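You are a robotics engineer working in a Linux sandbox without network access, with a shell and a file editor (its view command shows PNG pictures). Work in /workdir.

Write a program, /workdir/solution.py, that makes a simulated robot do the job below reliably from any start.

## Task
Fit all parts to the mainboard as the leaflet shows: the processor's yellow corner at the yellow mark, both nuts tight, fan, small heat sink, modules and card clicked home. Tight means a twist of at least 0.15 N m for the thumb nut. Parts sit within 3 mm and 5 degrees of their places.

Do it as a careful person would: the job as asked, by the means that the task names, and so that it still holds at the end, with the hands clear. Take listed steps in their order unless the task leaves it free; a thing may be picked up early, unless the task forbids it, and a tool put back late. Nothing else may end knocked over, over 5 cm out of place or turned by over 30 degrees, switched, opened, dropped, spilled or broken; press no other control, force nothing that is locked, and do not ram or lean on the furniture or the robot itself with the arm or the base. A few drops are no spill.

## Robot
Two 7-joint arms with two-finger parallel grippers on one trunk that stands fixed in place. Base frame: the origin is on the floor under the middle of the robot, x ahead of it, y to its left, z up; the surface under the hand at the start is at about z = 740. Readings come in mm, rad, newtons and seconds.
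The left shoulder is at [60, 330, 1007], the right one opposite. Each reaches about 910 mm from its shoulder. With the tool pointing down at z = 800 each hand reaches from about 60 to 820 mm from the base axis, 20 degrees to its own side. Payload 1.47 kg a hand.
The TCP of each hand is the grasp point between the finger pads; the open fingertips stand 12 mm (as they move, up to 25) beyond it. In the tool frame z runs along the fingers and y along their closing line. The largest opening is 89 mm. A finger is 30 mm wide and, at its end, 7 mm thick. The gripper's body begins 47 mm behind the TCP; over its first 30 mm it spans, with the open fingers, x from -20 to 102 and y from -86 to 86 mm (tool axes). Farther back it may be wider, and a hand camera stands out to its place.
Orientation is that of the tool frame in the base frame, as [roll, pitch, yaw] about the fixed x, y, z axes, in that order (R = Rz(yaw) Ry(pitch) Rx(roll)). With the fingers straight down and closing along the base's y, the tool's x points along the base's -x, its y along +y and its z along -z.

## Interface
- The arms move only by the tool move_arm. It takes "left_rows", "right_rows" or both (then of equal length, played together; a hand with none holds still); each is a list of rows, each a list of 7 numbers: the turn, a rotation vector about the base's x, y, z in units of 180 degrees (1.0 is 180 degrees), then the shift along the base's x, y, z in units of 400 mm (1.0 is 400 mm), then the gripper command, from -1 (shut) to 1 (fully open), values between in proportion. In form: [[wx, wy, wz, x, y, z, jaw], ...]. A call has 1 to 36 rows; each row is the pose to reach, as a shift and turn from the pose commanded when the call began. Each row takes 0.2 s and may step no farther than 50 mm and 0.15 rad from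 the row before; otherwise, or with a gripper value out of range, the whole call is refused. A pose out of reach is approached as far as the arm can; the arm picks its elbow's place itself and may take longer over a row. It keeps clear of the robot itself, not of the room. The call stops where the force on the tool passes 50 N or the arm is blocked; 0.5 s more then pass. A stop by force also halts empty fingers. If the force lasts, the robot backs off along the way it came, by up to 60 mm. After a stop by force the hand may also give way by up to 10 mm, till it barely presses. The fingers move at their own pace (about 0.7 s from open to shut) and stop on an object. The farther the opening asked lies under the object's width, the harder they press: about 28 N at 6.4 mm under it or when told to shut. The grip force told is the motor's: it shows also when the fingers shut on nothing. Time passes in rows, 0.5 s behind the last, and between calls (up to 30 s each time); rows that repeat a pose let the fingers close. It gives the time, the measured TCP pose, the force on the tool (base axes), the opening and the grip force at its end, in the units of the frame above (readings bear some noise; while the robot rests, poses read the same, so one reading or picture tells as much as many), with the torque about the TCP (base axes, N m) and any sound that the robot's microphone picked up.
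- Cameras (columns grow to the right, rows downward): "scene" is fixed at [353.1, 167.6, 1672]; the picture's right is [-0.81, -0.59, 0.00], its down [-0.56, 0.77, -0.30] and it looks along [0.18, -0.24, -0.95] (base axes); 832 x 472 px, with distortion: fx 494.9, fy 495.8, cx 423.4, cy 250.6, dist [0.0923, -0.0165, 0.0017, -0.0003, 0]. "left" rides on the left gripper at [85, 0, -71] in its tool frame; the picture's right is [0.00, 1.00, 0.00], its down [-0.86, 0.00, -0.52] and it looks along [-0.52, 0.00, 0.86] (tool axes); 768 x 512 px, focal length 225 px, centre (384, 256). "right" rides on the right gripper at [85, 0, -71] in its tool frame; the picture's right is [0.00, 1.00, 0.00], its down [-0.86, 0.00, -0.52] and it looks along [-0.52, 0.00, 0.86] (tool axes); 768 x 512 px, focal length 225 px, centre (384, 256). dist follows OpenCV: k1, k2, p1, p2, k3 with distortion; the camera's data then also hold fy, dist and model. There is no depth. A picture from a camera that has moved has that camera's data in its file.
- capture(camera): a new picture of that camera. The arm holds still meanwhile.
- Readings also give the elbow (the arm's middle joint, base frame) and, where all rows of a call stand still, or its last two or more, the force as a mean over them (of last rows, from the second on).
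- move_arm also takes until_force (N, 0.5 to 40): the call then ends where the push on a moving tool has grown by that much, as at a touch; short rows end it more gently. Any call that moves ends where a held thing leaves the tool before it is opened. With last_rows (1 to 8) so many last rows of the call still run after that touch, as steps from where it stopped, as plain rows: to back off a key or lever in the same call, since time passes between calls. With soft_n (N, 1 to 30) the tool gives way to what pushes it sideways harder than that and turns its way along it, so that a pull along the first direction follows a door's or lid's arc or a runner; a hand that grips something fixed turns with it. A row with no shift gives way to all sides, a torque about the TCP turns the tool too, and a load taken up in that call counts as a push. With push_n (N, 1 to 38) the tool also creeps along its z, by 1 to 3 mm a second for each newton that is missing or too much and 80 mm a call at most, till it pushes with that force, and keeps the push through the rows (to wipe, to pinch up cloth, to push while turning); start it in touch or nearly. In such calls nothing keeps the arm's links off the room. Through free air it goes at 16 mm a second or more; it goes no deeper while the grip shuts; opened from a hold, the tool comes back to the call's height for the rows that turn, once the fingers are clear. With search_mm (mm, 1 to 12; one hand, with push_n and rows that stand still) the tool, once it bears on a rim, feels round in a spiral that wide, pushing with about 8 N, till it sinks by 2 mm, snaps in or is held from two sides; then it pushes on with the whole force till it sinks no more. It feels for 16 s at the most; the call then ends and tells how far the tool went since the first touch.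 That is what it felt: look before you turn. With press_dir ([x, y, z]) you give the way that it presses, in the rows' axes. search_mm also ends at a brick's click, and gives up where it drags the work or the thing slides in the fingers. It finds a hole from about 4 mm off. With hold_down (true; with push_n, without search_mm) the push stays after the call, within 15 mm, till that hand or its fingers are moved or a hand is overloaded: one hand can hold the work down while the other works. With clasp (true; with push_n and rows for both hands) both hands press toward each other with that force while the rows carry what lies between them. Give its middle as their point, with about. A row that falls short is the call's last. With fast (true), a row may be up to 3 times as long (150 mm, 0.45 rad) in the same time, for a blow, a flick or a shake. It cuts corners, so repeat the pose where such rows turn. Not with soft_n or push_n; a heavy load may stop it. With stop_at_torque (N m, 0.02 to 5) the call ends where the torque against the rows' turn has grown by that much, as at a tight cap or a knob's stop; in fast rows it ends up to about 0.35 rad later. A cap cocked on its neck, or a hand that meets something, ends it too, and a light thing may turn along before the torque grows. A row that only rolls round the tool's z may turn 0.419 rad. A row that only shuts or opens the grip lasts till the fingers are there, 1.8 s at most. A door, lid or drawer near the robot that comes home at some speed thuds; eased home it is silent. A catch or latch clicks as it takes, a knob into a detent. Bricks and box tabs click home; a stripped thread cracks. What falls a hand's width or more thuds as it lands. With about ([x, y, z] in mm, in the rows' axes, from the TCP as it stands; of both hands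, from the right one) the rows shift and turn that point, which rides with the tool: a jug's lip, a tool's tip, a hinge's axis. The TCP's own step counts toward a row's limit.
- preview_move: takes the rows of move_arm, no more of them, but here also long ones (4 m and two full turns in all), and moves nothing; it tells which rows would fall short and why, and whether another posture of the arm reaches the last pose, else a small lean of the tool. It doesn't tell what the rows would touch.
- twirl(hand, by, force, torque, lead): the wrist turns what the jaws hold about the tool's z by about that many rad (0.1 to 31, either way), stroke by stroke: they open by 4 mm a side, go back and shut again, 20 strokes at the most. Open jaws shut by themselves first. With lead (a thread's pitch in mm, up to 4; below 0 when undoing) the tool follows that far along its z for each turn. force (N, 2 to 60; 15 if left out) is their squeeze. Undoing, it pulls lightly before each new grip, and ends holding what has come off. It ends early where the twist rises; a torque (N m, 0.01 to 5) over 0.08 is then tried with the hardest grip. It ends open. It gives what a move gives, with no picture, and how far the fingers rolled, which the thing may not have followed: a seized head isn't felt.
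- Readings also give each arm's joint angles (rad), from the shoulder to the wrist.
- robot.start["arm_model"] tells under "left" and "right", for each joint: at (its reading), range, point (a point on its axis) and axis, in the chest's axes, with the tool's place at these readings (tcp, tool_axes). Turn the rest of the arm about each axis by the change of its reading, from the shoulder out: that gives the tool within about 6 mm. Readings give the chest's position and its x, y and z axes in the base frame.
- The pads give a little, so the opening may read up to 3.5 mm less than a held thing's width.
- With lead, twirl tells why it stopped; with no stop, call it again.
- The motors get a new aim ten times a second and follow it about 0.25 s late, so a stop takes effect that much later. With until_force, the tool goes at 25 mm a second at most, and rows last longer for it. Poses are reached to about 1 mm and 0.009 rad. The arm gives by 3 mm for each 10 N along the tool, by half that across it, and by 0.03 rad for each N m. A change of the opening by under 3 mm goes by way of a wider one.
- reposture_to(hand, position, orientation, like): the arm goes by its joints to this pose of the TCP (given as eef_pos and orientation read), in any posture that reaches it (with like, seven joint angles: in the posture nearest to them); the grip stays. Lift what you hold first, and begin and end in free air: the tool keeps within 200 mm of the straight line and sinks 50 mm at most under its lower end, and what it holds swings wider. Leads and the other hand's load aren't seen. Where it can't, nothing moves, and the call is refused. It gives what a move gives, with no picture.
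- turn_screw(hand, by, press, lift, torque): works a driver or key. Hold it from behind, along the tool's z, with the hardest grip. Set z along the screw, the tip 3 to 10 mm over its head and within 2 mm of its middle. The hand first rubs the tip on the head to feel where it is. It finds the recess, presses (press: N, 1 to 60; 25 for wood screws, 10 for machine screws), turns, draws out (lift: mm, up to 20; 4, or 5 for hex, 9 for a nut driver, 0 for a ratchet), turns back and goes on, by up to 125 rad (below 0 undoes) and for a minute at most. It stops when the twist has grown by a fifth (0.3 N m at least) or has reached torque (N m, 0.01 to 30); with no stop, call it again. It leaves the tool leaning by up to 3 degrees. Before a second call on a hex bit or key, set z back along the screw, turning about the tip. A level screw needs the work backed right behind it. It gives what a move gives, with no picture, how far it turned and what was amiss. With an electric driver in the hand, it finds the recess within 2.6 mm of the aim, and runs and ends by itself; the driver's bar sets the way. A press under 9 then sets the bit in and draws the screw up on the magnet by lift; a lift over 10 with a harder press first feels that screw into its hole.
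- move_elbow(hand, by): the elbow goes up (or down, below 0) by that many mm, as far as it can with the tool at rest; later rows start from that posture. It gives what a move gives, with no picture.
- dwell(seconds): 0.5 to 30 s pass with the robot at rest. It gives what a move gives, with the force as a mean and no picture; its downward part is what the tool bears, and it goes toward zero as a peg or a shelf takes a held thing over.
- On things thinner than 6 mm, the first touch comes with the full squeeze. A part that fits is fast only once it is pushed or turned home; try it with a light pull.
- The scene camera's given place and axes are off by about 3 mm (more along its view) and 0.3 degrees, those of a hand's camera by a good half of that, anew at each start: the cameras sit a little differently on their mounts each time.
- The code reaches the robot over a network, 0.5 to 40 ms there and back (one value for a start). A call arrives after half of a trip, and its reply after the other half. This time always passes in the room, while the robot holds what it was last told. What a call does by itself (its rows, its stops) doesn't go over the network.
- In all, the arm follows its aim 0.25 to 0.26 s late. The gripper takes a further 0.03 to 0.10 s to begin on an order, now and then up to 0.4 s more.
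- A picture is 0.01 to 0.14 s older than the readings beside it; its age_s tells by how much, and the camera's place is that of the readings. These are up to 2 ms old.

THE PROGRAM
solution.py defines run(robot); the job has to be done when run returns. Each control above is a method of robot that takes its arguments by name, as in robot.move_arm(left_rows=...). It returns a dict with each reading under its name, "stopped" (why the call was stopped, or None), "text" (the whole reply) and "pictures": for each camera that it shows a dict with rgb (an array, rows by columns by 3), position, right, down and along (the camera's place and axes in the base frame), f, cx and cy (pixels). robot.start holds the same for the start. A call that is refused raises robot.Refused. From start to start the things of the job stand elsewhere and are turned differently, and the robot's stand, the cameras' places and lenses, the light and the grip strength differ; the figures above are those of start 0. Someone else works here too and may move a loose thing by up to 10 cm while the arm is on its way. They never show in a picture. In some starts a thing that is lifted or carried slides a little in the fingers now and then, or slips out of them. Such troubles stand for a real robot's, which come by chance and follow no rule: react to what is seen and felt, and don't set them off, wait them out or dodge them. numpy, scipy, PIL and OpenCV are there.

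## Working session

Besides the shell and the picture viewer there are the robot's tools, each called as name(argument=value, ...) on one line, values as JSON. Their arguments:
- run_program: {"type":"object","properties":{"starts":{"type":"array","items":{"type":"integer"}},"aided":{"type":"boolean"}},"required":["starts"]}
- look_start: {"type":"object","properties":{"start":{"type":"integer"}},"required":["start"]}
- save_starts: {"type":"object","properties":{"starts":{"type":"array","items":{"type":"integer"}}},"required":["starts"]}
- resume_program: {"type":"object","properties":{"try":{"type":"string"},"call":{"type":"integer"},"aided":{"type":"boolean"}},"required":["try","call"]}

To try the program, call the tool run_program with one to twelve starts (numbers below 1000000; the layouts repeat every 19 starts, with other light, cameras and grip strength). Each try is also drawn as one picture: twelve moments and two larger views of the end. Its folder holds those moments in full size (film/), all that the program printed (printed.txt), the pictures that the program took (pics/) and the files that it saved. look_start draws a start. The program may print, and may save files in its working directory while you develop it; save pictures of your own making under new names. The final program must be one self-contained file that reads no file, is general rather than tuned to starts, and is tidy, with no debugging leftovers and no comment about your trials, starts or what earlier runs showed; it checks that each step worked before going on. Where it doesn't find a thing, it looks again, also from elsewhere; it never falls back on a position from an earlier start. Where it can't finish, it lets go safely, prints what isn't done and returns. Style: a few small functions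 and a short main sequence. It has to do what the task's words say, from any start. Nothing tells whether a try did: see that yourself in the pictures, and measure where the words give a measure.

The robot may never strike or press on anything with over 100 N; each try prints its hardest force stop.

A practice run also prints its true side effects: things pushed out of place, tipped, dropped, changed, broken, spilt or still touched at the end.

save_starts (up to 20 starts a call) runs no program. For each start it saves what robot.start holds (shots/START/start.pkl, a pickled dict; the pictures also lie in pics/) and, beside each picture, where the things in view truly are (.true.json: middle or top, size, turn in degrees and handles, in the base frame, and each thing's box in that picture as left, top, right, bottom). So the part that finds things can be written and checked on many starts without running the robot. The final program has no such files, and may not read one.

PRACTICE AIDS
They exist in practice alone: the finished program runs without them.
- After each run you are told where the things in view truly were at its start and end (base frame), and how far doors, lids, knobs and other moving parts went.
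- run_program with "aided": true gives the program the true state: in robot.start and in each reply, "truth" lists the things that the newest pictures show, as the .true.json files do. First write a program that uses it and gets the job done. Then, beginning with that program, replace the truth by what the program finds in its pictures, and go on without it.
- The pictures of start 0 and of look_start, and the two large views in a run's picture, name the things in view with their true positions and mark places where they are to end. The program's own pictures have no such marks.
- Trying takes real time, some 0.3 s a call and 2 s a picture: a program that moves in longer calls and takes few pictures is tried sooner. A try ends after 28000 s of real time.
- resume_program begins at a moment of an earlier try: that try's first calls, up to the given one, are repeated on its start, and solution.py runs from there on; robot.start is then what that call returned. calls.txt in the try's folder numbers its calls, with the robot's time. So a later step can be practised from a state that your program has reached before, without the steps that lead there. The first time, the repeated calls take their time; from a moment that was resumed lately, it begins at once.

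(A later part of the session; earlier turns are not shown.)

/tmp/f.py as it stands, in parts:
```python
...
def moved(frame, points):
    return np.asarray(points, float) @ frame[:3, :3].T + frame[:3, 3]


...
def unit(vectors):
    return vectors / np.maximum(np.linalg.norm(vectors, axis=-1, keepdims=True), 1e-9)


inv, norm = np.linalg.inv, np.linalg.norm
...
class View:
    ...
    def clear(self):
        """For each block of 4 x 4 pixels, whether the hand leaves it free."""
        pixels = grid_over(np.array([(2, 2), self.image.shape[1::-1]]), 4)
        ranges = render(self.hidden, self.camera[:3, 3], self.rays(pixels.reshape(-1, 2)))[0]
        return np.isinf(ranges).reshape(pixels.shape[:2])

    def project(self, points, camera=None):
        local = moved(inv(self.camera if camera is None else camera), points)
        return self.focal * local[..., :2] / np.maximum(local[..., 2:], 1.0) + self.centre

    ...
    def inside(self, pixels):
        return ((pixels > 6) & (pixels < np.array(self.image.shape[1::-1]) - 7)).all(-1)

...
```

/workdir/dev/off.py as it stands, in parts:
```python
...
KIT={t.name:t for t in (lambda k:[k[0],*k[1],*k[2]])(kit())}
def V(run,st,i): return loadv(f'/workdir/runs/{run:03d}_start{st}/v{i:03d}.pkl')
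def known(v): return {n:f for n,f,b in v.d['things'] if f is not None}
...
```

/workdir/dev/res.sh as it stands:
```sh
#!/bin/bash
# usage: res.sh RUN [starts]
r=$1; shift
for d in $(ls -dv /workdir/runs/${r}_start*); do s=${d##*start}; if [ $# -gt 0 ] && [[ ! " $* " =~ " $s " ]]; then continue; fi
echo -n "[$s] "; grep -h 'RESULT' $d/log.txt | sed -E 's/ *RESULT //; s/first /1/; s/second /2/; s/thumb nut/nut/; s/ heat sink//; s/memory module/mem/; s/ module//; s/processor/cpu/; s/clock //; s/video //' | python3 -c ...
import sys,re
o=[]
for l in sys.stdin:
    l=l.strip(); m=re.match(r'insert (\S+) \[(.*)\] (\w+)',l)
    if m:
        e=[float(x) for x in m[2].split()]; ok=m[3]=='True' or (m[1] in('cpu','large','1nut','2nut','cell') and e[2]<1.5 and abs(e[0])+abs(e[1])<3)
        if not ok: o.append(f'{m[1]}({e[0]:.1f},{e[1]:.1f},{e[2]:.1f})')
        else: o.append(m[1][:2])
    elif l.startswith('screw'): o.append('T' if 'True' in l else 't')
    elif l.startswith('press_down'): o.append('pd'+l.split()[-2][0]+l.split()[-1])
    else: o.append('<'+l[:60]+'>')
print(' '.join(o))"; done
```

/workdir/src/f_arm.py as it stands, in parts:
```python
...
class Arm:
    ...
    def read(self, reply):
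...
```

run_program(starts=[226,227,228,229,230,231,232,233,234,235,236,237])

```text
start 226: the program ran to its end; ended at 906 s after 581 calls; force stops 0; side effects: none; picture: runs/032_start226/film.png
truly, at the start (base frame, mm): mainboard middle [690.0, -32.0, 762.0], turned -91.0 degrees; processor middle [504.0, -207.0, 761.0], turned -90.0 degrees; large heat sink middle [809.0, -224.0, 755.0], turned 10.0 degrees; clock cell middle [556.0, -205.0, 758.0], turned -90.0 degrees; thumb nut middle [496.0, -261.0, 764.0], turned -90.0 degrees; thumb nut middle [542.0, -261.0, 764.0], turned -90.0 degrees; processor fan middle [744.0, 121.0, 747.0], turned -160.0 degrees; small heat sink middle [831.0, 13.0, 749.0], turned -109.0 degrees; flash module middle [602.0, -231.0, 767.0], turned -90.0 degrees; video card middle [556.0, 100.0, 777.0], turned -6.0 degrees; memory module middle [563.0, 172.0, 764.0], turned -6.0 degrees; memory module middle [559.0, 137.0, 764.0], turned -6.0 degrees; blue lead middle [567.0, -373.0, 742.0]; parts holder middle [548.0, -231.0, 751.0], turned -90.0 degrees; blue plug middle [690.0, -334.0, 746.0], turned -90.0 degrees; blue plug middle [690.0, -412.0, 746.0], turned -90.0 degrees
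truly, at the end (base frame, mm): mainboard middle [690.0, -32.0, 762.0], turned -91.0 degrees; large heat sink middle [707.0, -31.0, 782.0], turned 90.0 degrees; clock cell middle [748.0, 35.0, 766.0], turned -91.0 degrees; thumb nut middle [708.0, 18.0, 789.0], turned -20.0 degrees; thumb nut middle [707.0, -82.0, 790.0], turned 82.0 degrees; processor fan middle [707.0, -31.0, 799.0], turned 89.0 degrees; small heat sink middle [676.0, 35.0, 766.0], turned -92.0 degrees; flash module middle [746.0, -101.0, 776.0], turned -91.0 degrees; video card middle [759.0, -33.0, 786.0], turned -91.0 degrees; memory module middle [623.0, -31.0, 773.0], turned -91.0 degrees; memory module middle [647.0, -31.0, 773.0], turned -91.0 degrees; parts holder middle [548.0, -231.0, 751.0], turned -90.0 degrees; blue lead middle [567.0, -373.0, 742.0]; large red button middle [608.0, 410.0, 755.0], turned -90.0 degrees; red lead middle [567.0, -488.0, 742.0]; card holder middle [560.0, 138.0, 749.0], turned -95.0 degrees
All parts are fitted, the nuts are tight and 6 catches hold.

start 227: the program ran to its end; ended at 830 s after 560 calls; force stops 0; side effects: none; picture: runs/032_start227/film.png
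truly, at the start (base frame, mm): mainboard middle [561.0, -38.0, 762.0], turned -91.0 degrees; processor middle [454.0, -224.0, 761.0], turned -70.0 degrees; large heat sink middle [719.0, -234.0, 755.0], turned -43.0 degrees; clock cell middle [502.0, -205.0, 758.0], turned -70.0 degrees; thumb nut middle [465.0, -278.0, 764.0], turned -70.0 degrees; thumb nut middle [508.0, -262.0, 764.0], turned -70.0 degrees; processor fan middle [723.0, 146.0, 747.0], turned 35.0 degrees; small heat sink middle [638.0, 106.0, 749.0], turned -59.0 degrees; flash module middle [554.0, -213.0, 767.0], turned -70.0 degrees; video card middle [504.0, 105.0, 777.0], turned -3.0 degrees; memory module middle [508.0, 178.0, 764.0], turned -3.0 degrees; memory module middle [506.0, 143.0, 764.0], turned -3.0 degrees; blue plug middle [591.0, -334.0, 746.0], turned -90.0 degrees; parts holder middle [504.0, -232.0, 751.0], turned -70.0 degrees; blue plug middle [591.0, -412.0, 746.0], turned -90.0 degrees; blue lead middle [468.0, -373.0, 742.0]
truly, at the end (base frame, mm): mainboard middle [561.0, -38.0, 762.0], turned -91.0 degrees; large heat sink middle [579.0, -37.0, 782.0], turned 88.0 degrees; clock cell middle [620.0, 29.0, 766.0], turned -91.0 degrees; thumb nut middle [580.0, 12.0, 789.0], turned 67.0 degrees; thumb nut middle [578.0, -88.0, 790.0], turned 142.0 degrees; processor fan middle [579.0, -37.0, 799.0], turned -1.0 degrees; small heat sink middle [547.0, 29.0, 766.0], turned -1.0 degrees; flash module middle [617.0, -107.0, 776.0], turned 89.0 degrees; video card middle [630.0, -39.0, 786.0], turned -91.0 degrees; memory module middle [493.0, -36.0, 773.0], turned -91.0 degrees; memory module middle [519.0, -37.0, 773.0], turned -91.0 degrees; blue lead middle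 [468.0, -373.0, 742.0]; large red button middle [508.0, 410.0, 755.0], turned -90.0 degrees; parts holder middle [503.0, -233.0, 751.0], turned -70.0 degrees; large blue button middle [508.0, 470.0, 755.0], turned -90.0 degrees; large green button middle [568.0, 410.0, 755.0], turned -90.0 degrees
All parts are fitted, the nuts are tight and 6 catches hold.

start 228: the program ran to its end; ended at 958 s after 648 calls; force stops 0; side effects: none; picture: runs/032_start228/film.png
truly, at the start (base frame, mm): mainboard middle [491.0, -30.0, 762.0], turned 9.0 degrees; processor middle [435.0, -230.0, 761.0], turned -73.0 degrees; large heat sink middle [653.0, -185.0, 755.0], turned -75.0 degrees; clock cell middle [484.0, -213.0, 758.0], turned -73.0 degrees; thumb nut middle [443.0, -284.0, 764.0], turned -73.0 degrees; thumb nut middle [487.0, -271.0, 764.0], turned -73.0 degrees; processor fan middle [725.0, 149.0, 747.0], turned -12.0 degrees; small heat sink middle [664.0, 62.0, 749.0], turned 154.0 degrees; flash module middle [536.0, -225.0, 767.0], turned -73.0 degrees; video card middle [485.0, 115.0, 777.0], turned -3.0 degrees; memory module middle [489.0, 188.0, 764.0], turned -3.0 degrees; memory module middle [487.0, 153.0, 764.0], turned -3.0 degrees; blue plug middle [591.0, -334.0, 746.0], turned -90.0 degrees; parts holder middle [484.0, -240.0, 751.0], turned -73.0 degrees; blue plug middle [591.0, -412.0, 746.0], turned -90.0 degrees; blue lead middle [468.0, -373.0, 742.0]
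truly, at the end (base frame, mm): mainboard middle [491.0, -30.0, 762.0], turned 9.0 degrees; large heat sink middle [487.0, -12.0, 782.0], turned 9.0 degrees; clock cell middle [414.0, 16.0, 766.0], turned 9.0 degrees; thumb nut middle [439.0, -21.0, 789.0], turned -15.0 degrees; thumb nut middle [538.0, -4.0, 790.0], turned 77.0 degrees; processor fan middle [487.0, -12.0, 799.0], turned 100.0 degrees; small heat sink middle [429.0, -56.0, 766.0], turned 100.0 degrees; flash module middle [549.0, 38.0, 776.0], turned 9.0 degrees; video card middle [480.0, 39.0, 787.0], turned 9.0 degrees; memory module middle [502.0, -96.0, 774.0], turned 9.0 degrees; memory module middle [498.0, -72.0, 773.0], turned 9.0 degrees; blue lead middle [468.0, -373.0, 742.0]; parts holder middle [483.0, -240.0, 751.0], turned -73.0 degrees; large green button middle [568.0, 410.0, 755.0], turned -90.0 degrees; red lead middle [467.0, -487.0, 742.0]; blue plug middle [591.0, -334.0, 746.0], turned -90.0 degrees
Looking again, because the small heat sink slipped out of the fingers.
All parts are fitted, the nuts are tight and 6 catches hold.

start 229: the program ran to its end; ended at 741 s after 511 calls; force stops 0; side effects: none; picture: runs/032_start229/film.png
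truly, at the start (base frame, mm): mainboard middle [541.0, -25.0, 762.0], turned -87.0 degrees; processor middle [442.0, -175.0, 761.0], turned -111.0 degrees; large heat sink middle [664.0, -225.0, 755.0], turned -6.0 degrees; clock cell middle [491.0, -192.0, 758.0], turned -111.0 degrees; thumb nut middle [415.0, -223.0, 764.0], turned -111.0 degrees; thumb nut middle [458.0, -239.0, 764.0], turned -111.0 degrees; processor fan middle [665.0, 202.0, 747.0], turned -135.0 degrees; small heat sink middle [748.0, 8.0, 749.0], turned 121.0 degrees; flash module middle [524.0, -233.0, 767.0], turned -111.0 degrees; video card middle [526.0, 109.0, 777.0], turned 5.0 degrees; memory module middle [519.0, 181.0, 764.0], turned 5.0 degrees; memory module middle [522.0, 147.0, 764.0], turned 5.0 degrees; card holder middle [522.0, 147.0, 749.0], turned -85.0 degrees; parts holder middle [474.0, -213.0, 751.0], turned -111.0 degrees; large red button middle [508.0, 410.0, 755.0], turned -90.0 degrees; blue lead middle [468.0, -373.0, 742.0]
truly, at the end (base frame, mm): mainboard middle [541.0, -25.0, 762.0], turned -87.0 degrees; large heat sink middle [558.0, -25.0, 782.0], turned 93.0 degrees; clock cell middle [595.0, 46.0, 766.0], turned -87.0 degrees; thumb nut middle [556.0, 26.0, 789.0], turned 4.0 degrees; thumb nut middle [562.0, -74.0, 790.0], turned 125.0 degrees; processor fan middle [558.0, -24.0, 799.0], turned -177.0 degrees; small heat sink middle [522.0, 40.0, 766.0], turned -177.0 degrees; flash module middle [603.0, -90.0, 776.0], turned -86.0 degrees; video card middle [610.0, -21.0, 786.0], turned -87.0 degrees; memory module middle [474.0, -29.0, 773.0], turned -87.0 degrees; memory module middle [498.0, -28.0, 773.0], turned -87.0 degrees; blue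 lead middle [468.0, -373.0, 742.0]; parts holder middle [474.0, -213.0, 751.0], turned -111.0 degrees; blue plug middle [591.0, -334.0, 746.0], turned -90.0 degrees; red lead middle [467.0, -487.0, 742.0]; blue plug middle [591.0, -412.0, 746.0], turned -90.0 degrees
All parts are fitted, the nuts are tight and 6 catches hold.

start 230: the program ran to its end; ended at 767 s after 534 calls; force stops 0; side effects: none; picture: runs/032_start230/film.png
truly, at the start (base frame, mm): mainboard middle [565.0, -25.0, 762.0], turned -95.0 degrees; processor middle [424.0, -167.0, 761.0], turned -95.0 degrees; large heat sink middle [636.0, -233.0, 755.0], turned -84.0 degrees; clock cell middle [476.0, -170.0, 758.0], turned -95.0 degrees; thumb nut middle [411.0, -220.0, 764.0], turned -95.0 degrees; thumb nut middle [457.0, -224.0, 764.0], turned -95.0 degrees; processor fan middle [717.0, 125.0, 747.0], turned -82.0 degrees; small heat sink middle [637.0, 175.0, 749.0], turned 163.0 degrees; flash module middle [519.0, -199.0, 767.0], turned -95.0 degrees; video card middle [509.0, 103.0, 777.0], turned 0.0 degrees; memory module middle [510.0, 176.0, 764.0], turned 0.0 degrees; memory module middle [510.0, 141.0, 764.0], turned 0.0 degrees; parts holder middle [465.0, -195.0, 751.0], turned -95.0 degrees; card holder middle [510.0, 141.0, 749.0], turned -90.0 degrees; blue lead middle [468.0, -373.0, 742.0]; blue plug middle [591.0, -334.0, 746.0], turned -90.0 degrees
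truly, at the end (base frame, mm): mainboard middle [565.0, -25.0, 762.0], turned -95.0 degrees; large heat sink middle [582.0, -26.0, 782.0], turned -95.0 degrees; clock cell middle [628.0, 38.0, 766.0], turned -95.0 degrees; thumb nut middle [587.0, 23.0, 789.0], turned -1.0 degrees; thumb nut middle [578.0, -77.0, 790.0], turned 99.0 degrees; processor fan middle [582.0, -26.0, 799.0], turned -95.0 degrees; small heat sink middle [556.0, 42.0, 766.0], turned -95.0 degrees; flash module middle [616.0, -98.0, 776.0], turned -95.0 degrees; video card middle [634.0, -31.0, 786.0], turned -95.0 degrees; memory module middle [498.0, -19.0, 773.0], turned -95.0 degrees; memory module middle [524.0, -22.0, 773.0], turned -95.0 degrees; blue lead middle [468.0, -373.0, 742.0]; parts holder middle [465.0, -195.0, 751.0], turned -95.0 degrees; red lead middle [467.0, -487.0, 742.0]; blue plug middle [591.0, -334.0, 746.0], turned -90.0 degrees; blue plug middle [591.0, -412.0, 746.0], turned -90.0 degrees
All parts are fitted, the nuts are tight and 6 catches hold.

start 231: the program ran to its end; ended at 797 s after 562 calls; force stops 0; side effects: none; picture: runs/032_start231/film.png
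truly, at the start (base frame, mm): mainboard middle [622.0, -76.0, 762.0], turned -96.0 degrees; processor middle [482.0, -233.0, 761.0], turned -113.0 degrees; large heat sink middle [754.0, -252.0, 755.0], turned 47.0 degrees; clock cell middle [530.0, -252.0, 758.0], turned -113.0 degrees; thumb nut middle [453.0, -280.0, 764.0], turned -113.0 degrees; thumb nut middle [495.0, -298.0, 764.0], turned -113.0 degrees; processor fan middle [692.0, 77.0, 747.0], turned -149.0 degrees; small heat sink middle [770.0, 16.0, 749.0], turned 117.0 degrees; flash module middle [562.0, -294.0, 767.0], turned -113.0 degrees; video card middle [529.0, 61.0, 777.0], turned -8.0 degrees; memory module middle [539.0, 133.0, 764.0], turned -8.0 degrees; memory module middle [534.0, 99.0, 764.0], turned -8.0 degrees; card holder middle [534.0, 99.0, 749.0], turned -98.0 degrees; large red button middle [558.0, 360.0, 755.0], turned -90.0 degrees; parts holder middle [513.0, -273.0, 751.0], turned -113.0 degrees; large green button middle [618.0, 360.0, 755.0], turned -90.0 degrees
truly, at the end (base frame, mm): mainboard middle [620.0, -76.0, 762.0], turned -96.0 degrees; large heat sink middle [638.0, -77.0, 782.0], turned 84.0 degrees; clock cell middle [685.0, -14.0, 766.0], turned -95.0 degrees; thumb nut middle [643.0, -28.0, 789.0], turned -2.0 degrees; thumb nut middle [633.0, -127.0, 790.0], turned 105.0 degrees; processor fan middle [638.0, -77.0, 799.0], turned 175.0 degrees; small heat sink middle [612.0, -9.0, 766.0], turned 84.0 degrees; flash module middle [671.0, -149.0, 776.0], turned -96.0 degrees; video card middle [689.0, -83.0, 786.0], turned -96.0 degrees; memory module middle [554.0, -69.0, 773.0], turned -96.0 degrees; memory module middle [578.0, -72.0, 773.0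], turned -96.0 degrees; parts holder middle [513.0, -272.0, 751.0], turned -113.0 degrees; large red button middle [558.0, 360.0, 755.0], turned -90.0 degrees; blue lead middle [518.0, -423.0, 742.0]; large blue button middle [558.0, 420.0, 755.0], turned -90.0 degrees; large green button middle [618.0, 360.0, 755.0], turned -90.0 degrees
All parts are fitted, the nuts are tight and 6 catches hold.

start 232: the program ran to its end; ended at 937 s after 622 calls; force stops 0; side effects: none; picture: runs/032_start232/film.png
truly, at the start (base frame, mm): mainboard middle [544.0, 19.0, 762.0], turned -80.0 degrees; processor middle [448.0, -136.0, 761.0], turned -91.0 degrees; large heat sink middle [680.0, -174.0, 755.0], turned 3.0 degrees; clock cell middle [500.0, -135.0, 758.0], turned -91.0 degrees; thumb nut middle [439.0, -190.0, 764.0], turned -91.0 degrees; thumb nut middle [485.0, -191.0, 764.0], turned -91.0 degrees; processor fan middle [627.0, 181.0, 747.0], turned -25.0 degrees; small heat sink middle [721.0, 148.0, 749.0], turned -57.0 degrees; flash module middle [546.0, -163.0, 767.0], turned -91.0 degrees; video card middle [476.0, 162.0, 777.0], turned -4.0 degrees; memory module middle [481.0, 235.0, 764.0], turned -4.0 degrees; memory module middle [479.0, 200.0, 764.0], turned -4.0 degrees; card holder middle [479.0, 200.0, 749.0], turned -94.0 degrees; parts holder middle [492.0, -161.0, 751.0], turned -91.0 degrees; large red button middle [508.0, 460.0, 755.0], turned -90.0 degrees; blue lead middle [468.0, -323.0, 742.0]
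truly, at the end (base frame, mm): mainboard middle [544.0, 19.0, 762.0], turned -80.0 degrees; large heat sink middle [561.0, 23.0, 782.0], turned 100.0 degrees; clock cell middle [589.0, 96.0, 766.0], turned -79.0 degrees; thumb nut middle [553.0, 71.0, 789.0], turned -12.0 degrees; thumb nut middle [571.0, -27.0, 790.0], turned 91.0 degrees; processor fan middle [561.0, 23.0, 799.0], turned -80.0 degrees; small heat sink middle [517.0, 81.0, 766.0], turned 10.0 degrees; flash module middle [613.0, -38.0, 776.0], turned -80.0 degrees; video card middle [612.0, 31.0, 786.0], turned -79.0 degrees; memory module middle [478.0, 7.0, 773.0], turned -80.0 degrees; memory module middle [502.0, 11.0, 773.0], turned -80.0 degrees; blue lead middle [468.0, -323.0, 742.0]; red lead middle [467.0, -437.0, 742.0]; card holder middle [479.0, 199.0, 749.0], turned -94.0 degrees; large red button middle [508.0, 460.0, 755.0], turned -90.0 degrees; parts holder middle [492.0, -161.0, 751.0], turned -91.0 degrees
Looking again, because the first memory module slipped out of the fingers.
All parts are fitted, the nuts are tight and 6 catches hold.

start 233: the program ran to its end; ended at 1022 s after 699 calls; force stops 0; side effects: none; picture: runs/032_start233/film.png
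truly, at the start (base frame, mm): mainboard middle [559.0, -33.0, 762.0], turned -99.0 degrees; processor middle [484.0, -184.0, 761.0], turned -88.0 degrees; large heat sink middle [698.0, -228.0, 755.0], turned 131.0 degrees; clock cell middle [536.0, -181.0, 758.0], turned -88.0 degrees; thumb nut middle [477.0, -238.0, 764.0], turned -88.0 degrees; thumb nut middle [523.0, -237.0, 764.0], turned -88.0 degrees; processor fan middle [618.0, 135.0, 747.0], turned 126.0 degrees; small heat sink middle [738.0, 63.0, 749.0], turned -83.0 degrees; flash module middle [583.0, -205.0, 767.0], turned -88.0 degrees; video card middle [481.0, 105.0, 777.0], turned -1.0 degrees; memory module middle [482.0, 178.0, 764.0], turned -1.0 degrees; memory module middle [482.0, 143.0, 764.0], turned -1.0 degrees; card holder middle [482.0, 143.0, 749.0], turned -91.0 degrees; parts holder middle [529.0, -207.0, 751.0], turned -88.0 degrees; blue lead middle [468.0, -373.0, 742.0]; blue plug middle [591.0, -334.0, 746.0], turned -90.0 degrees
truly, at the end (base frame, mm): mainboard middle [559.0, -33.0, 762.0], turned -99.0 degrees; large heat sink middle [576.0, -35.0, 782.0], turned 81.0 degrees; clock cell middle [626.0, 25.0, 767.0], turned -98.0 degrees; thumb nut middle [584.0, 13.0, 789.0], turned 22.0 degrees; thumb nut middle [569.0, -85.0, 790.0], turned 117.0 degrees; processor fan middle [576.0, -35.0, 799.0], turned 81.0 degrees; small heat sink middle [554.0, 34.0, 766.0], turned -9.0 degrees; flash module middle [606.0, -109.0, 776.0], turned -99.0 degrees; video card middle [627.0, -43.0, 786.0], turned -99.0 degrees; memory module middle [492.0, -23.0, 773.0], turned -99.0 degrees; memory module middle [517.0, -27.0, 773.0], turned -99.0 degrees; blue lead middle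 [468.0, -373.0, 742.0]; large red button middle [508.0, 410.0, 755.0], turned -90.0 degrees; parts holder middle [528.0, -207.0, 751.0], turned -88.0 degrees; large blue button middle [508.0, 470.0, 755.0], turned -90.0 degrees; large green button middle [568.0, 410.0, 755.0], turned -90.0 degrees
Looking again, because the second memory module slipped out of the fingers.
All parts are fitted, the nuts are tight and 6 catches hold.

start 234: the program ran to its end; ended at 964 s after 646 calls; force stops 0; side effects: none; picture: runs/032_start234/film.png
truly, at the start (base frame, mm): mainboard middle [600.0, -29.0, 762.0], turned -86.0 degrees; processor middle [421.0, -209.0, 761.0], turned -80.0 degrees; large heat sink middle [659.0, -221.0, 755.0], turned -137.0 degrees; clock cell middle [471.0, -198.0, 758.0], turned -80.0 degrees; thumb nut middle [422.0, -264.0, 764.0], turned -80.0 degrees; thumb nut middle [467.0, -256.0, 764.0], turned -80.0 degrees; processor fan middle [734.0, 161.0, 747.0], turned 95.0 degrees; small heat sink middle [741.0, 25.0, 749.0], turned 78.0 degrees; flash module middle [521.0, -216.0, 767.0], turned -80.0 degrees; video card middle [484.0, 118.0, 777.0], turned -3.0 degrees; memory module middle [488.0, 190.0, 764.0], turned -3.0 degrees; memory module middle [486.0, 155.0, 764.0], turned -3.0 degrees; card holder middle [486.0, 156.0, 749.0], turned -93.0 degrees; large red button middle [508.0, 410.0, 755.0], turned -90.0 degrees; parts holder middle [468.0, -225.0, 751.0], turned -80.0 degrees; large green button middle [568.0, 410.0, 755.0], turned -90.0 degrees
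truly, at the end (base frame, mm): mainboard middle [597.0, -26.0, 762.0], turned -84.0 degrees; large heat sink middle [615.0, -23.0, 782.0], turned -84.0 degrees; clock cell middle [647.0, 48.0, 766.0], turned -84.0 degrees; thumb nut middle [609.0, 26.0, 789.0], turned -65.0 degrees; thumb nut middle [620.0, -74.0, 790.0], turned 83.0 degrees; processor fan middle [615.0, -23.0, 799.0], turned 96.0 degrees; small heat sink middle [575.0, 38.0, 766.0], turned 96.0 degrees; flash module middle [661.0, -88.0, 776.0], turned 95.0 degrees; video card middle [666.0, -18.0, 787.0], turned -84.0 degrees; memory module middle [530.0, -33.0, 773.0], turned -84.0 degrees; memory module middle [554.0, -30.0, 773.0], turned -84.0 degrees; blue lead middle [468.0, -373.0, 742.0]; parts holder middle [468.0, -225.0, 751.0], turned -80.0 degrees; large red button middle [508.0, 410.0, 755.0], turned -90.0 degrees; large blue button middle [508.0, 470.0, 755.0], turned -90.0 degrees; large green button middle [568.0, 410.0, 755.0], turned -90.0 degrees
Looking again, because the flash module slipped out of the fingers.
All parts are fitted, the nuts are tight and 6 catches hold.

start 235: the program ran to its end; ended at 781 s after 537 calls; force stops 0; side effects: none; picture: runs/032_start235/film.png
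truly, at the start (base frame, mm): mainboard middle [588.0, -36.0, 762.0], turned -91.0 degrees; processor middle [446.0, -191.0, 761.0], turned -98.0 degrees; large heat sink middle [680.0, -213.0, 755.0], turned 79.0 degrees; clock cell middle [497.0, -196.0, 758.0], turned -98.0 degrees; thumb nut middle [430.0, -243.0, 764.0], turned -98.0 degrees; thumb nut middle [476.0, -250.0, 764.0], turned -98.0 degrees; processor fan middle [699.0, 161.0, 747.0], turned -7.0 degrees; small heat sink middle [657.0, 86.0, 749.0], turned -74.0 degrees; flash module middle [539.0, -228.0, 767.0], turned -98.0 degrees; video card middle [528.0, 103.0, 777.0], turned -9.0 degrees; memory module middle [539.0, 175.0, 764.0], turned -9.0 degrees; memory module middle [534.0, 140.0, 764.0], turned -9.0 degrees; parts holder middle [486.0, -221.0, 751.0], turned -98.0 degrees; card holder middle [534.0, 141.0, 749.0], turned -99.0 degrees; blue lead middle [468.0, -373.0, 742.0]; blue plug middle [591.0, -334.0, 746.0], turned -90.0 degrees
truly, at the end (base frame, mm): mainboard middle [588.0, -37.0, 762.0], turned -91.0 degrees; large heat sink middle [605.0, -36.0, 782.0], turned 90.0 degrees; clock cell middle [647.0, 31.0, 766.0], turned -90.0 degrees; thumb nut middle [607.0, 13.0, 789.0], turned 45.0 degrees; thumb nut middle [605.0, -87.0, 790.0], turned 173.0 degrees; processor fan middle [605.0, -36.0, 799.0], turned -1.0 degrees; small heat sink middle [574.0, 30.0, 766.0], turned -91.0 degrees; flash module middle [645.0, -105.0, 776.0], turned -91.0 degrees; video card middle [657.0, -38.0, 786.0], turned -91.0 degrees; memory module middle [521.0, -36.0, 773.0], turned -91.0 degrees; memory module middle [546.0, -36.0, 773.0], turned -91.0 degrees; blue lead middle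 [468.0, -373.0, 742.0]; large red button middle [508.0, 410.0, 755.0], turned -90.0 degrees; parts holder middle [485.0, -221.0, 751.0], turned -98.0 degrees; large blue button middle [508.0, 470.0, 755.0], turned -90.0 degrees; large green button middle [568.0, 410.0, 755.0], turned -90.0 degrees
All parts are fitted, the nuts are tight and 6 catches hold.

start 236: the program ran to its end; ended at 786 s after 567 calls; force stops 0; side effects: none; picture: runs/032_start236/film.png
truly, at the start (base frame, mm): mainboard middle [662.0, 79.0, 762.0], turned -92.0 degrees; processor middle [539.0, -97.0, 761.0], turned -71.0 degrees; large heat sink middle [781.0, -75.0, 755.0], turned -163.0 degrees; clock cell middle [588.0, -78.0, 758.0], turned -71.0 degrees; thumb nut middle [549.0, -151.0, 764.0], turned -71.0 degrees; thumb nut middle [592.0, -136.0, 764.0], turned -71.0 degrees; processor fan middle [788.0, 231.0, 747.0], turned -162.0 degrees; small heat sink middle [723.0, 213.0, 749.0], turned 179.0 degrees; flash module middle [640.0, -88.0, 767.0], turned -71.0 degrees; video card middle [597.0, 218.0, 777.0], turned -8.0 degrees; memory module middle [607.0, 290.0, 764.0], turned -8.0 degrees; memory module middle [602.0, 256.0, 764.0], turned -8.0 degrees; parts holder middle [588.0, -106.0, 751.0], turned -71.0 degrees; card holder middle [602.0, 256.0, 749.0], turned -98.0 degrees; blue lead middle [567.0, -273.0, 742.0]
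truly, at the end (base frame, mm): mainboard middle [662.0, 85.0, 762.0], turned -92.0 degrees; large heat sink middle [681.0, 85.0, 782.0], turned -92.0 degrees; clock cell middle [722.0, 150.0, 766.0], turned -92.0 degrees; thumb nut middle [682.0, 135.0, 789.0], turned -19.0 degrees; thumb nut middle [678.0, 35.0, 790.0], turned 117.0 degrees; processor fan middle [681.0, 86.0, 799.0], turned 88.0 degrees; small heat sink middle [650.0, 152.0, 766.0], turned 177.0 degrees; flash module middle [717.0, 15.0, 776.0], turned -92.0 degrees; video card middle [731.0, 83.0, 786.0], turned -92.0 degrees; memory module middle [595.0, 88.0, 773.0], turned -92.0 degrees; memory module middle [620.0, 87.0, 773.0], turned -92.0 degrees; blue lead middle [567.0, -273.0, 742.0]; red lead middle [567.0, -388.0, 742.0]; card holder middle [601.0, 255.0, 749.0], turned -97.0 degrees; large red button middle [608.0, 510.0, 755.0], turned -90.0 degrees; blue plug middle [690.0, -312.0, 746.0], turned -90.0 degrees
All parts are fitted, the nuts are tight and 6 catches hold.

start 237: the program ran to its end; ended at 1097 s after 720 calls; force stops 0; side effects: none; picture: runs/032_start237/film.png
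truly, at the start (base frame, mm): mainboard middle [624.0, 24.0, 762.0], turned -92.0 degrees; processor middle [504.0, -170.0, 761.0], turned -97.0 degrees; large heat sink middle [711.0, -166.0, 755.0], turned 38.0 degrees; clock cell middle [556.0, -174.0, 758.0], turned -97.0 degrees; thumb nut middle [489.0, -223.0, 764.0], turned -97.0 degrees; thumb nut middle [535.0, -228.0, 764.0], turned -97.0 degrees; processor fan middle [744.0, 211.0, 747.0], turned 102.0 degrees; small heat sink middle [791.0, -11.0, 749.0], turned 158.0 degrees; flash module middle [598.0, -205.0, 767.0], turned -97.0 degrees; video card middle [613.0, 175.0, 777.0], turned -1.0 degrees; memory module middle [614.0, 248.0, 764.0], turned -1.0 degrees; memory module middle [614.0, 213.0, 764.0], turned -1.0 degrees; card holder middle [614.0, 214.0, 749.0], turned -91.0 degrees; parts holder middle [545.0, -199.0, 751.0], turned -97.0 degrees; large red button middle [558.0, 460.0, 755.0], turned -90.0 degrees; blue lead middle [518.0, -323.0, 742.0]
truly, at the end (base frame, mm): mainboard middle [622.0, 24.0, 762.0], turned -91.0 degrees; large heat sink middle [639.0, 25.0, 782.0], turned 89.0 degrees; clock cell middle [681.0, 90.0, 766.0], turned -91.0 degrees; thumb nut middle [641.0, 74.0, 789.0], turned 33.0 degrees; thumb nut middle [639.0, -26.0, 790.0], turned 89.0 degrees; processor fan middle [639.0, 25.0, 799.0], turned 89.0 degrees; small heat sink middle [609.0, 91.0, 766.0], turned -92.0 degrees; flash module middle [678.0, -45.0, 776.0], turned -92.0 degrees; video card middle [691.0, 23.0, 786.0], turned -92.0 degrees; memory module middle [555.0, 26.0, 773.0], turned -92.0 degrees; memory module middle [579.0, 25.0, 773.0], turned -91.0 degrees; blue lead middle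 [518.0, -323.0, 742.0]; red lead middle [517.0, -437.0, 742.0]; parts holder middle [544.0, -199.0, 751.0], turned -97.0 degrees; large red button middle [558.0, 460.0, 755.0], turned -90.0 degrees; blue plug middle [641.0, -284.0, 746.0], turned -90.0 degrees
Looking again, because the small heat sink did not go in.
All parts are fitted, the nuts are tight and 6 catches hold.
```

```bash
cd /workdir; cp -r src /tmp/src_032; dev/res.sh 032 | cut -c1-900
```

```text
[226] <untangle [ 2.82 -0.68 -2.07  1.44 -0.59  1.37 -0.88]> cp pd0-0.1] la <found large [707.2 -31.7 766.9] yaw -91.2 tilt [-0.2  0.1] 1> 1n 2n t T T T fa <found small [830.5  13.1 739.7] yaw 71.5 tilt [-0.  0.] 1.42> sm fl ce ca 1m 2m
[227] cp pd0-0.2] large(0.5,0.2,5.0) large(0.1,-0.9,5.1) large(0.5,0.8,4.7) la 1n 2n t T T T fa sm fl ce ca 1m 2m
[228] cp pd0-0.2] la <found large [488.4 -12.9 766.8] yaw 9.7 tilt [ 0.1 -0.1] 1.1> 1n 2n t T T T fan(-0.1,-0.6,-1.9) <heard pop 0> fan(0.3,-0.5,-2.1) fan(0.2,-0.7,-2.0) <heard pop 0> pd-0.5] <heard thud 1> <lost the small slipped out of the fingers> <found small [621.8  37.  740.3] yaw 144.2 tilt [-0. -0.] 1.6> small(0.4,-0.6,3.4) sm fl ce ca 1m 2m
[229] cp pd0-0.3] la 1n 2n t T T T fa sm fl ce ca 1m 2m
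[230] cp pd-] la 1n 2n t T T T fa sm fl ce ca 1m 2m
[231] cp pd--0.1] la 1n 2n t T T T fan(0.3,-0.4,5.6) <heard pop 0> fan(-1.3,3.0,-1.5) fa <heard pop 0> pd-0.4] sm <heard pop 1> pd-0.2] fl ce ca 1m 2m
[232] cp pd-] <found large [ 701.4 -100.4  739.2] yaw -176.7 tilt [-0.  0.]> la 1n 2n t T T T fan(0.4,-0.6,5.5) fa sm fl ce ca <lost the 1mem slipped out of the fingers> <found 1mem [478.9 200.2 747.4] yaw -4.4 tilt [4.1 0.1] 1.46 > 1m 2mem(0.7,-1.0,-7.8) 2mem(0.0,-1.0,-9.0) 2m
[233] cp pd0-0.1] la <found large [576.2 -35.2 766.8] yaw -98.6 tilt [-0.  0.] 0.9> 1n 2n t T T T fa sm fl ce ca 1m <lost the 2mem slipped out of the fingers> <found 2mem [457.9 132.4 781.3] yaw 178.4 tilt [  -0.  -179.9> 2mem(0.7,0.3,2.9) 2mem(0.5,0.4,1.8) 2m
[234] cp pd-] la <found large [617.9 -28.1 766.9] yaw -85.9 tilt [-0.2  0. ] 1> 1n 2n t T T T fa sm <lost the flash slipped out of the fingers> <found flash [665.7 -89.5 769. ] yaw 91.2 tilt [  11.3 -121.7> fl ce ca 1m 2m
[235] cp pd-] la 1n 2n t T T T fa sm fl ce ca 1m 2m
[236] cp pd--0.1] la 1n 2n t T T T fa sm fl ce ca 1m 2m
[237] cp pd--0.3] la 1n 2n t T T T fa small(0.1,-0.6,-1.0) small(-4.7,0.5,-3.7) small(-0.2,0.2,-2.7) small(-4.0,0.4,-3.6) small(-4.5,0.3,-4.8) small(-0.1,-0.1,-2.7) small(-3.7,0.3,-4.0) small(-3.2,0.4,-3.8) small(0.1,-0.3,-3.0) small(-3.5,0.2,-4.4) small(-2.6,0.1,-3.8) <lost the small did not go in> <found small [774.1 258.9 740.1] yaw -95.9 tilt [-0. -0.] 1.6> sm fl ce ca 1m 2mem(0.6,-0.7,-1.9) 2m
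```

View /workdir/runs/032_start229/film.png

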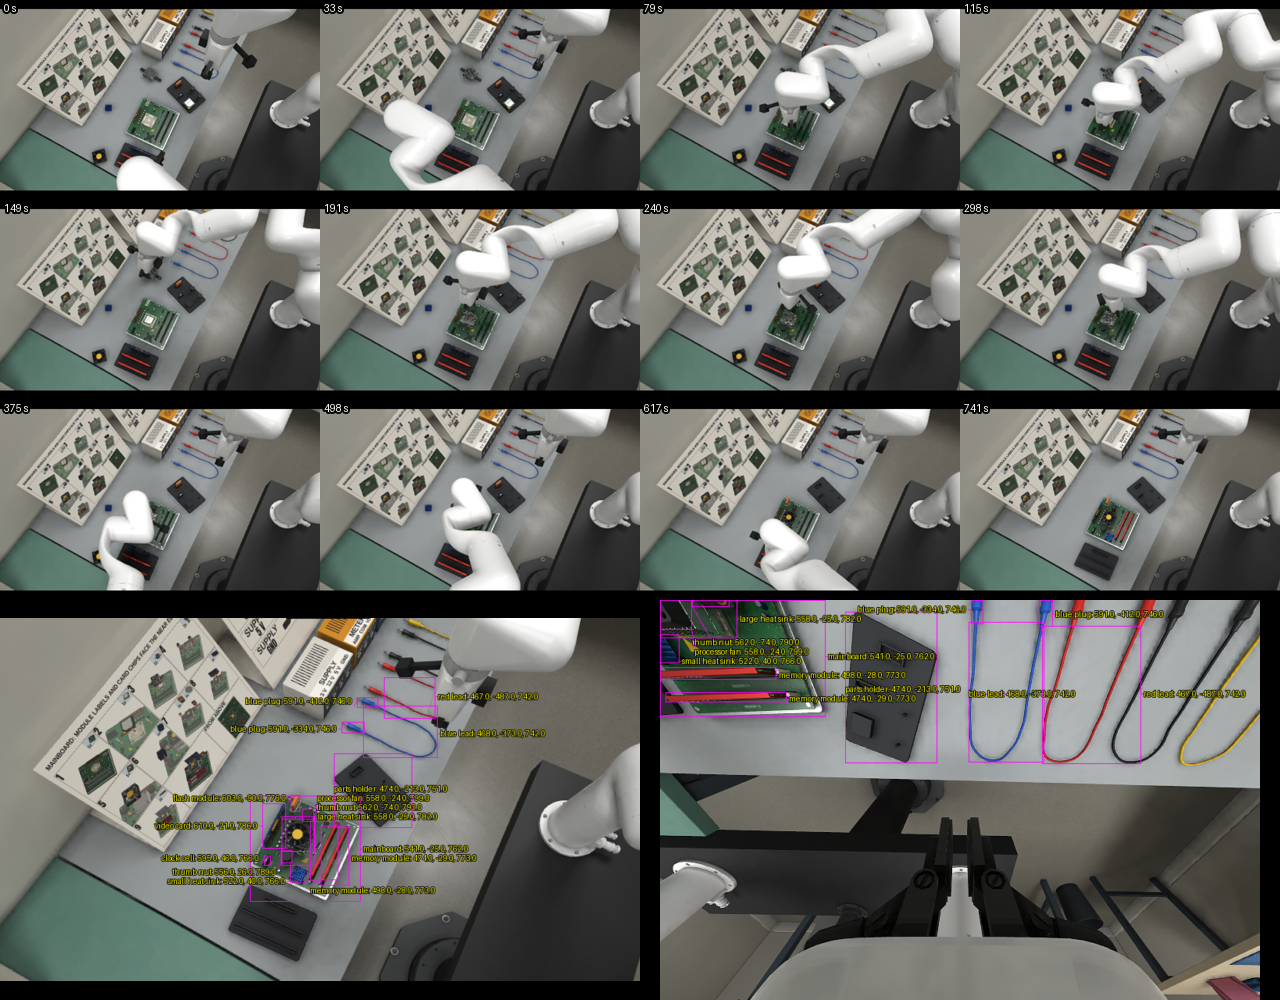

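```bash
cd /workdir; export OMP_NUM_THREADS=1; cat dev/fv.py; for s in 227 229; do grep -nE '=====|look v' runs/032_start$s/log.txt | awk '/===== fan/,/===== video/' | sed -E 's/ +#[0-9]+ look//' | tr '\n' ' '; echo; done; ls /tmp/*.png | head -40
```

```text
"""fv.py RUN NAME st:line ...: the close views behind 'found' lines of the log, with the fit."""
exec(open('/workdir/dev/off.py').read())
import re
run=int(sys.argv[1]); name=[n for n in KIT if sys.argv[2] in n][0]; rows=[]; size=int(sys.argv[3]); pad=int(sys.argv[4])
for a in sys.argv[5:]:
    st,ln=map(int,a.split(':')); L=open(f'/workdir/runs/{run:03d}_start{st}/log.txt').read().split('\n')
    ids=[int(m[1]) for l in L[:ln] if (m:=re.search(r'look v(\d+)',l))][-3:]
    m=re.search(r'\[(.*?)\] yaw (\S+) tilt \[(.*?)\]',L[ln-1]); p=list(map(float,m[1].split()))
    try: f=known(V(run,st,ids[-1]+1))[name]
    except Exception: f=None
    if f is None or norm(f[:3,3]-p)>1: f=pose(*p,float(m[2]))@nudge(np.r_[0,0,0,list(map(float,m[3].split())),0])
    vs=[V(run,st,i) for i in ids]; im=np.hstack([overlay(KIT[name].shape,f,v,scene_of(v,name),size,pad) for v in vs]); cv2.putText(im,a,(2,12),0,0.45,(255,0,0)); rows.append(im)
n=max(1,1200//(3*size))
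while len(rows)%n: rows.append(0*rows[0])
Image.fromarray(np.vstack([np.hstack(rows[i:i+n]) for i in range(0,len(rows),n)])).save('/tmp/o.png')
411:  ===== fan 415: v029 423: v030 430: v031 458:  ===== fan 459:  ===== small heat sink 462: v032 471: v033 478: v034 506:  ===== small heat sink 507:  ===== flash module 511: v035 522: v036 529: v037 570:  ===== flash module 571:  ===== clock cell 574: v038 585: v039 592: v040 612: v041 617:  ===== clock cell 618:  ===== video card 
377:  ===== fan 381: v028 390: v029 397: v030 425:  ===== fan 426:  ===== small heat sink 429: v031 437: v032 444: v033 458:  ===== small heat sink 459:  ===== flash module 463: v034 473: v035 480: v036 521:  ===== flash module 522:  ===== clock cell 525: v037 535: v038 542: v039 565: v040 570:  ===== clock cell 571:  ===== video card 
/tmp/a.png
/tmp/l.png
/tmp/m.png
/tmp/m1.png
/tmp/m2.png
/tmp/m3.png
/tmp/m_cell.png
/tmp/m_sink.png
/tmp/o.png
```

```bash
cd /workdir; export OMP_NUM_THREADS=1; cat > dev/sides.py <<'E'
"""sides.py RUN NAME: the closest views of a part from each side of its y (or z) axis."""
exec(open('/workdir/dev/off.py').read())
import re
rows=[]
for name,axis,pad in (('flash module',1,26),('clock cell',2,18),('small heat sink',0,24)):
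    found=[]
    for st in range(226,238):
        L=open(f'/workdir/runs/032_start{st}/log.txt').read()
        if 'lost the '+name in L: continue
        seg=L[L.index('===== '+name):]
        for i in [int(x) for x in re.findall(r'look v(\d+)',seg)][:10]:
            v=V(32,st,i); f=known(v).get(name)
            if f is None: continue
            mid=moved(f,KIT[name].shape.middle); eye=v.camera[:3,3]-mid; d=norm(eye)
            px=v.project(mid)
            if not v.inside(px) or not v.clear[int(px[0])//4,int(px[1])//4]: continue
            found.append((unit(eye)@f[:3,axis]/d,st,i,px,d))
    found.sort(key=lambda x:x[0]); ims=[]
    for s,st,i,px,d in found[:3]+found[-3:]:
        v=V(32,st,i); r=int(pad*225/d*1.2); c=px.astype(int)+200
        im=cv2.copyMakeBorder(np.clip(v.image,0,255).astype(np.uint8),200,200,200,200,0)[c[1]-r:c[1]+r,c[0]-r:c[0]+r]
        im=cv2.resize(im,(230,230),interpolation=cv2.INTER_CUBIC); cv2.putText(im,f'{st} v{i} {s*d:+.2f}',(2,14),0,0.5,(255,0,255)); ims.append(im)
    rows.append(np.hstack(ims))
Image.fromarray(np.vstack(rows)).save('/tmp/o.png')
E
python3 dev/sides.py
```

```text
(no output)
```

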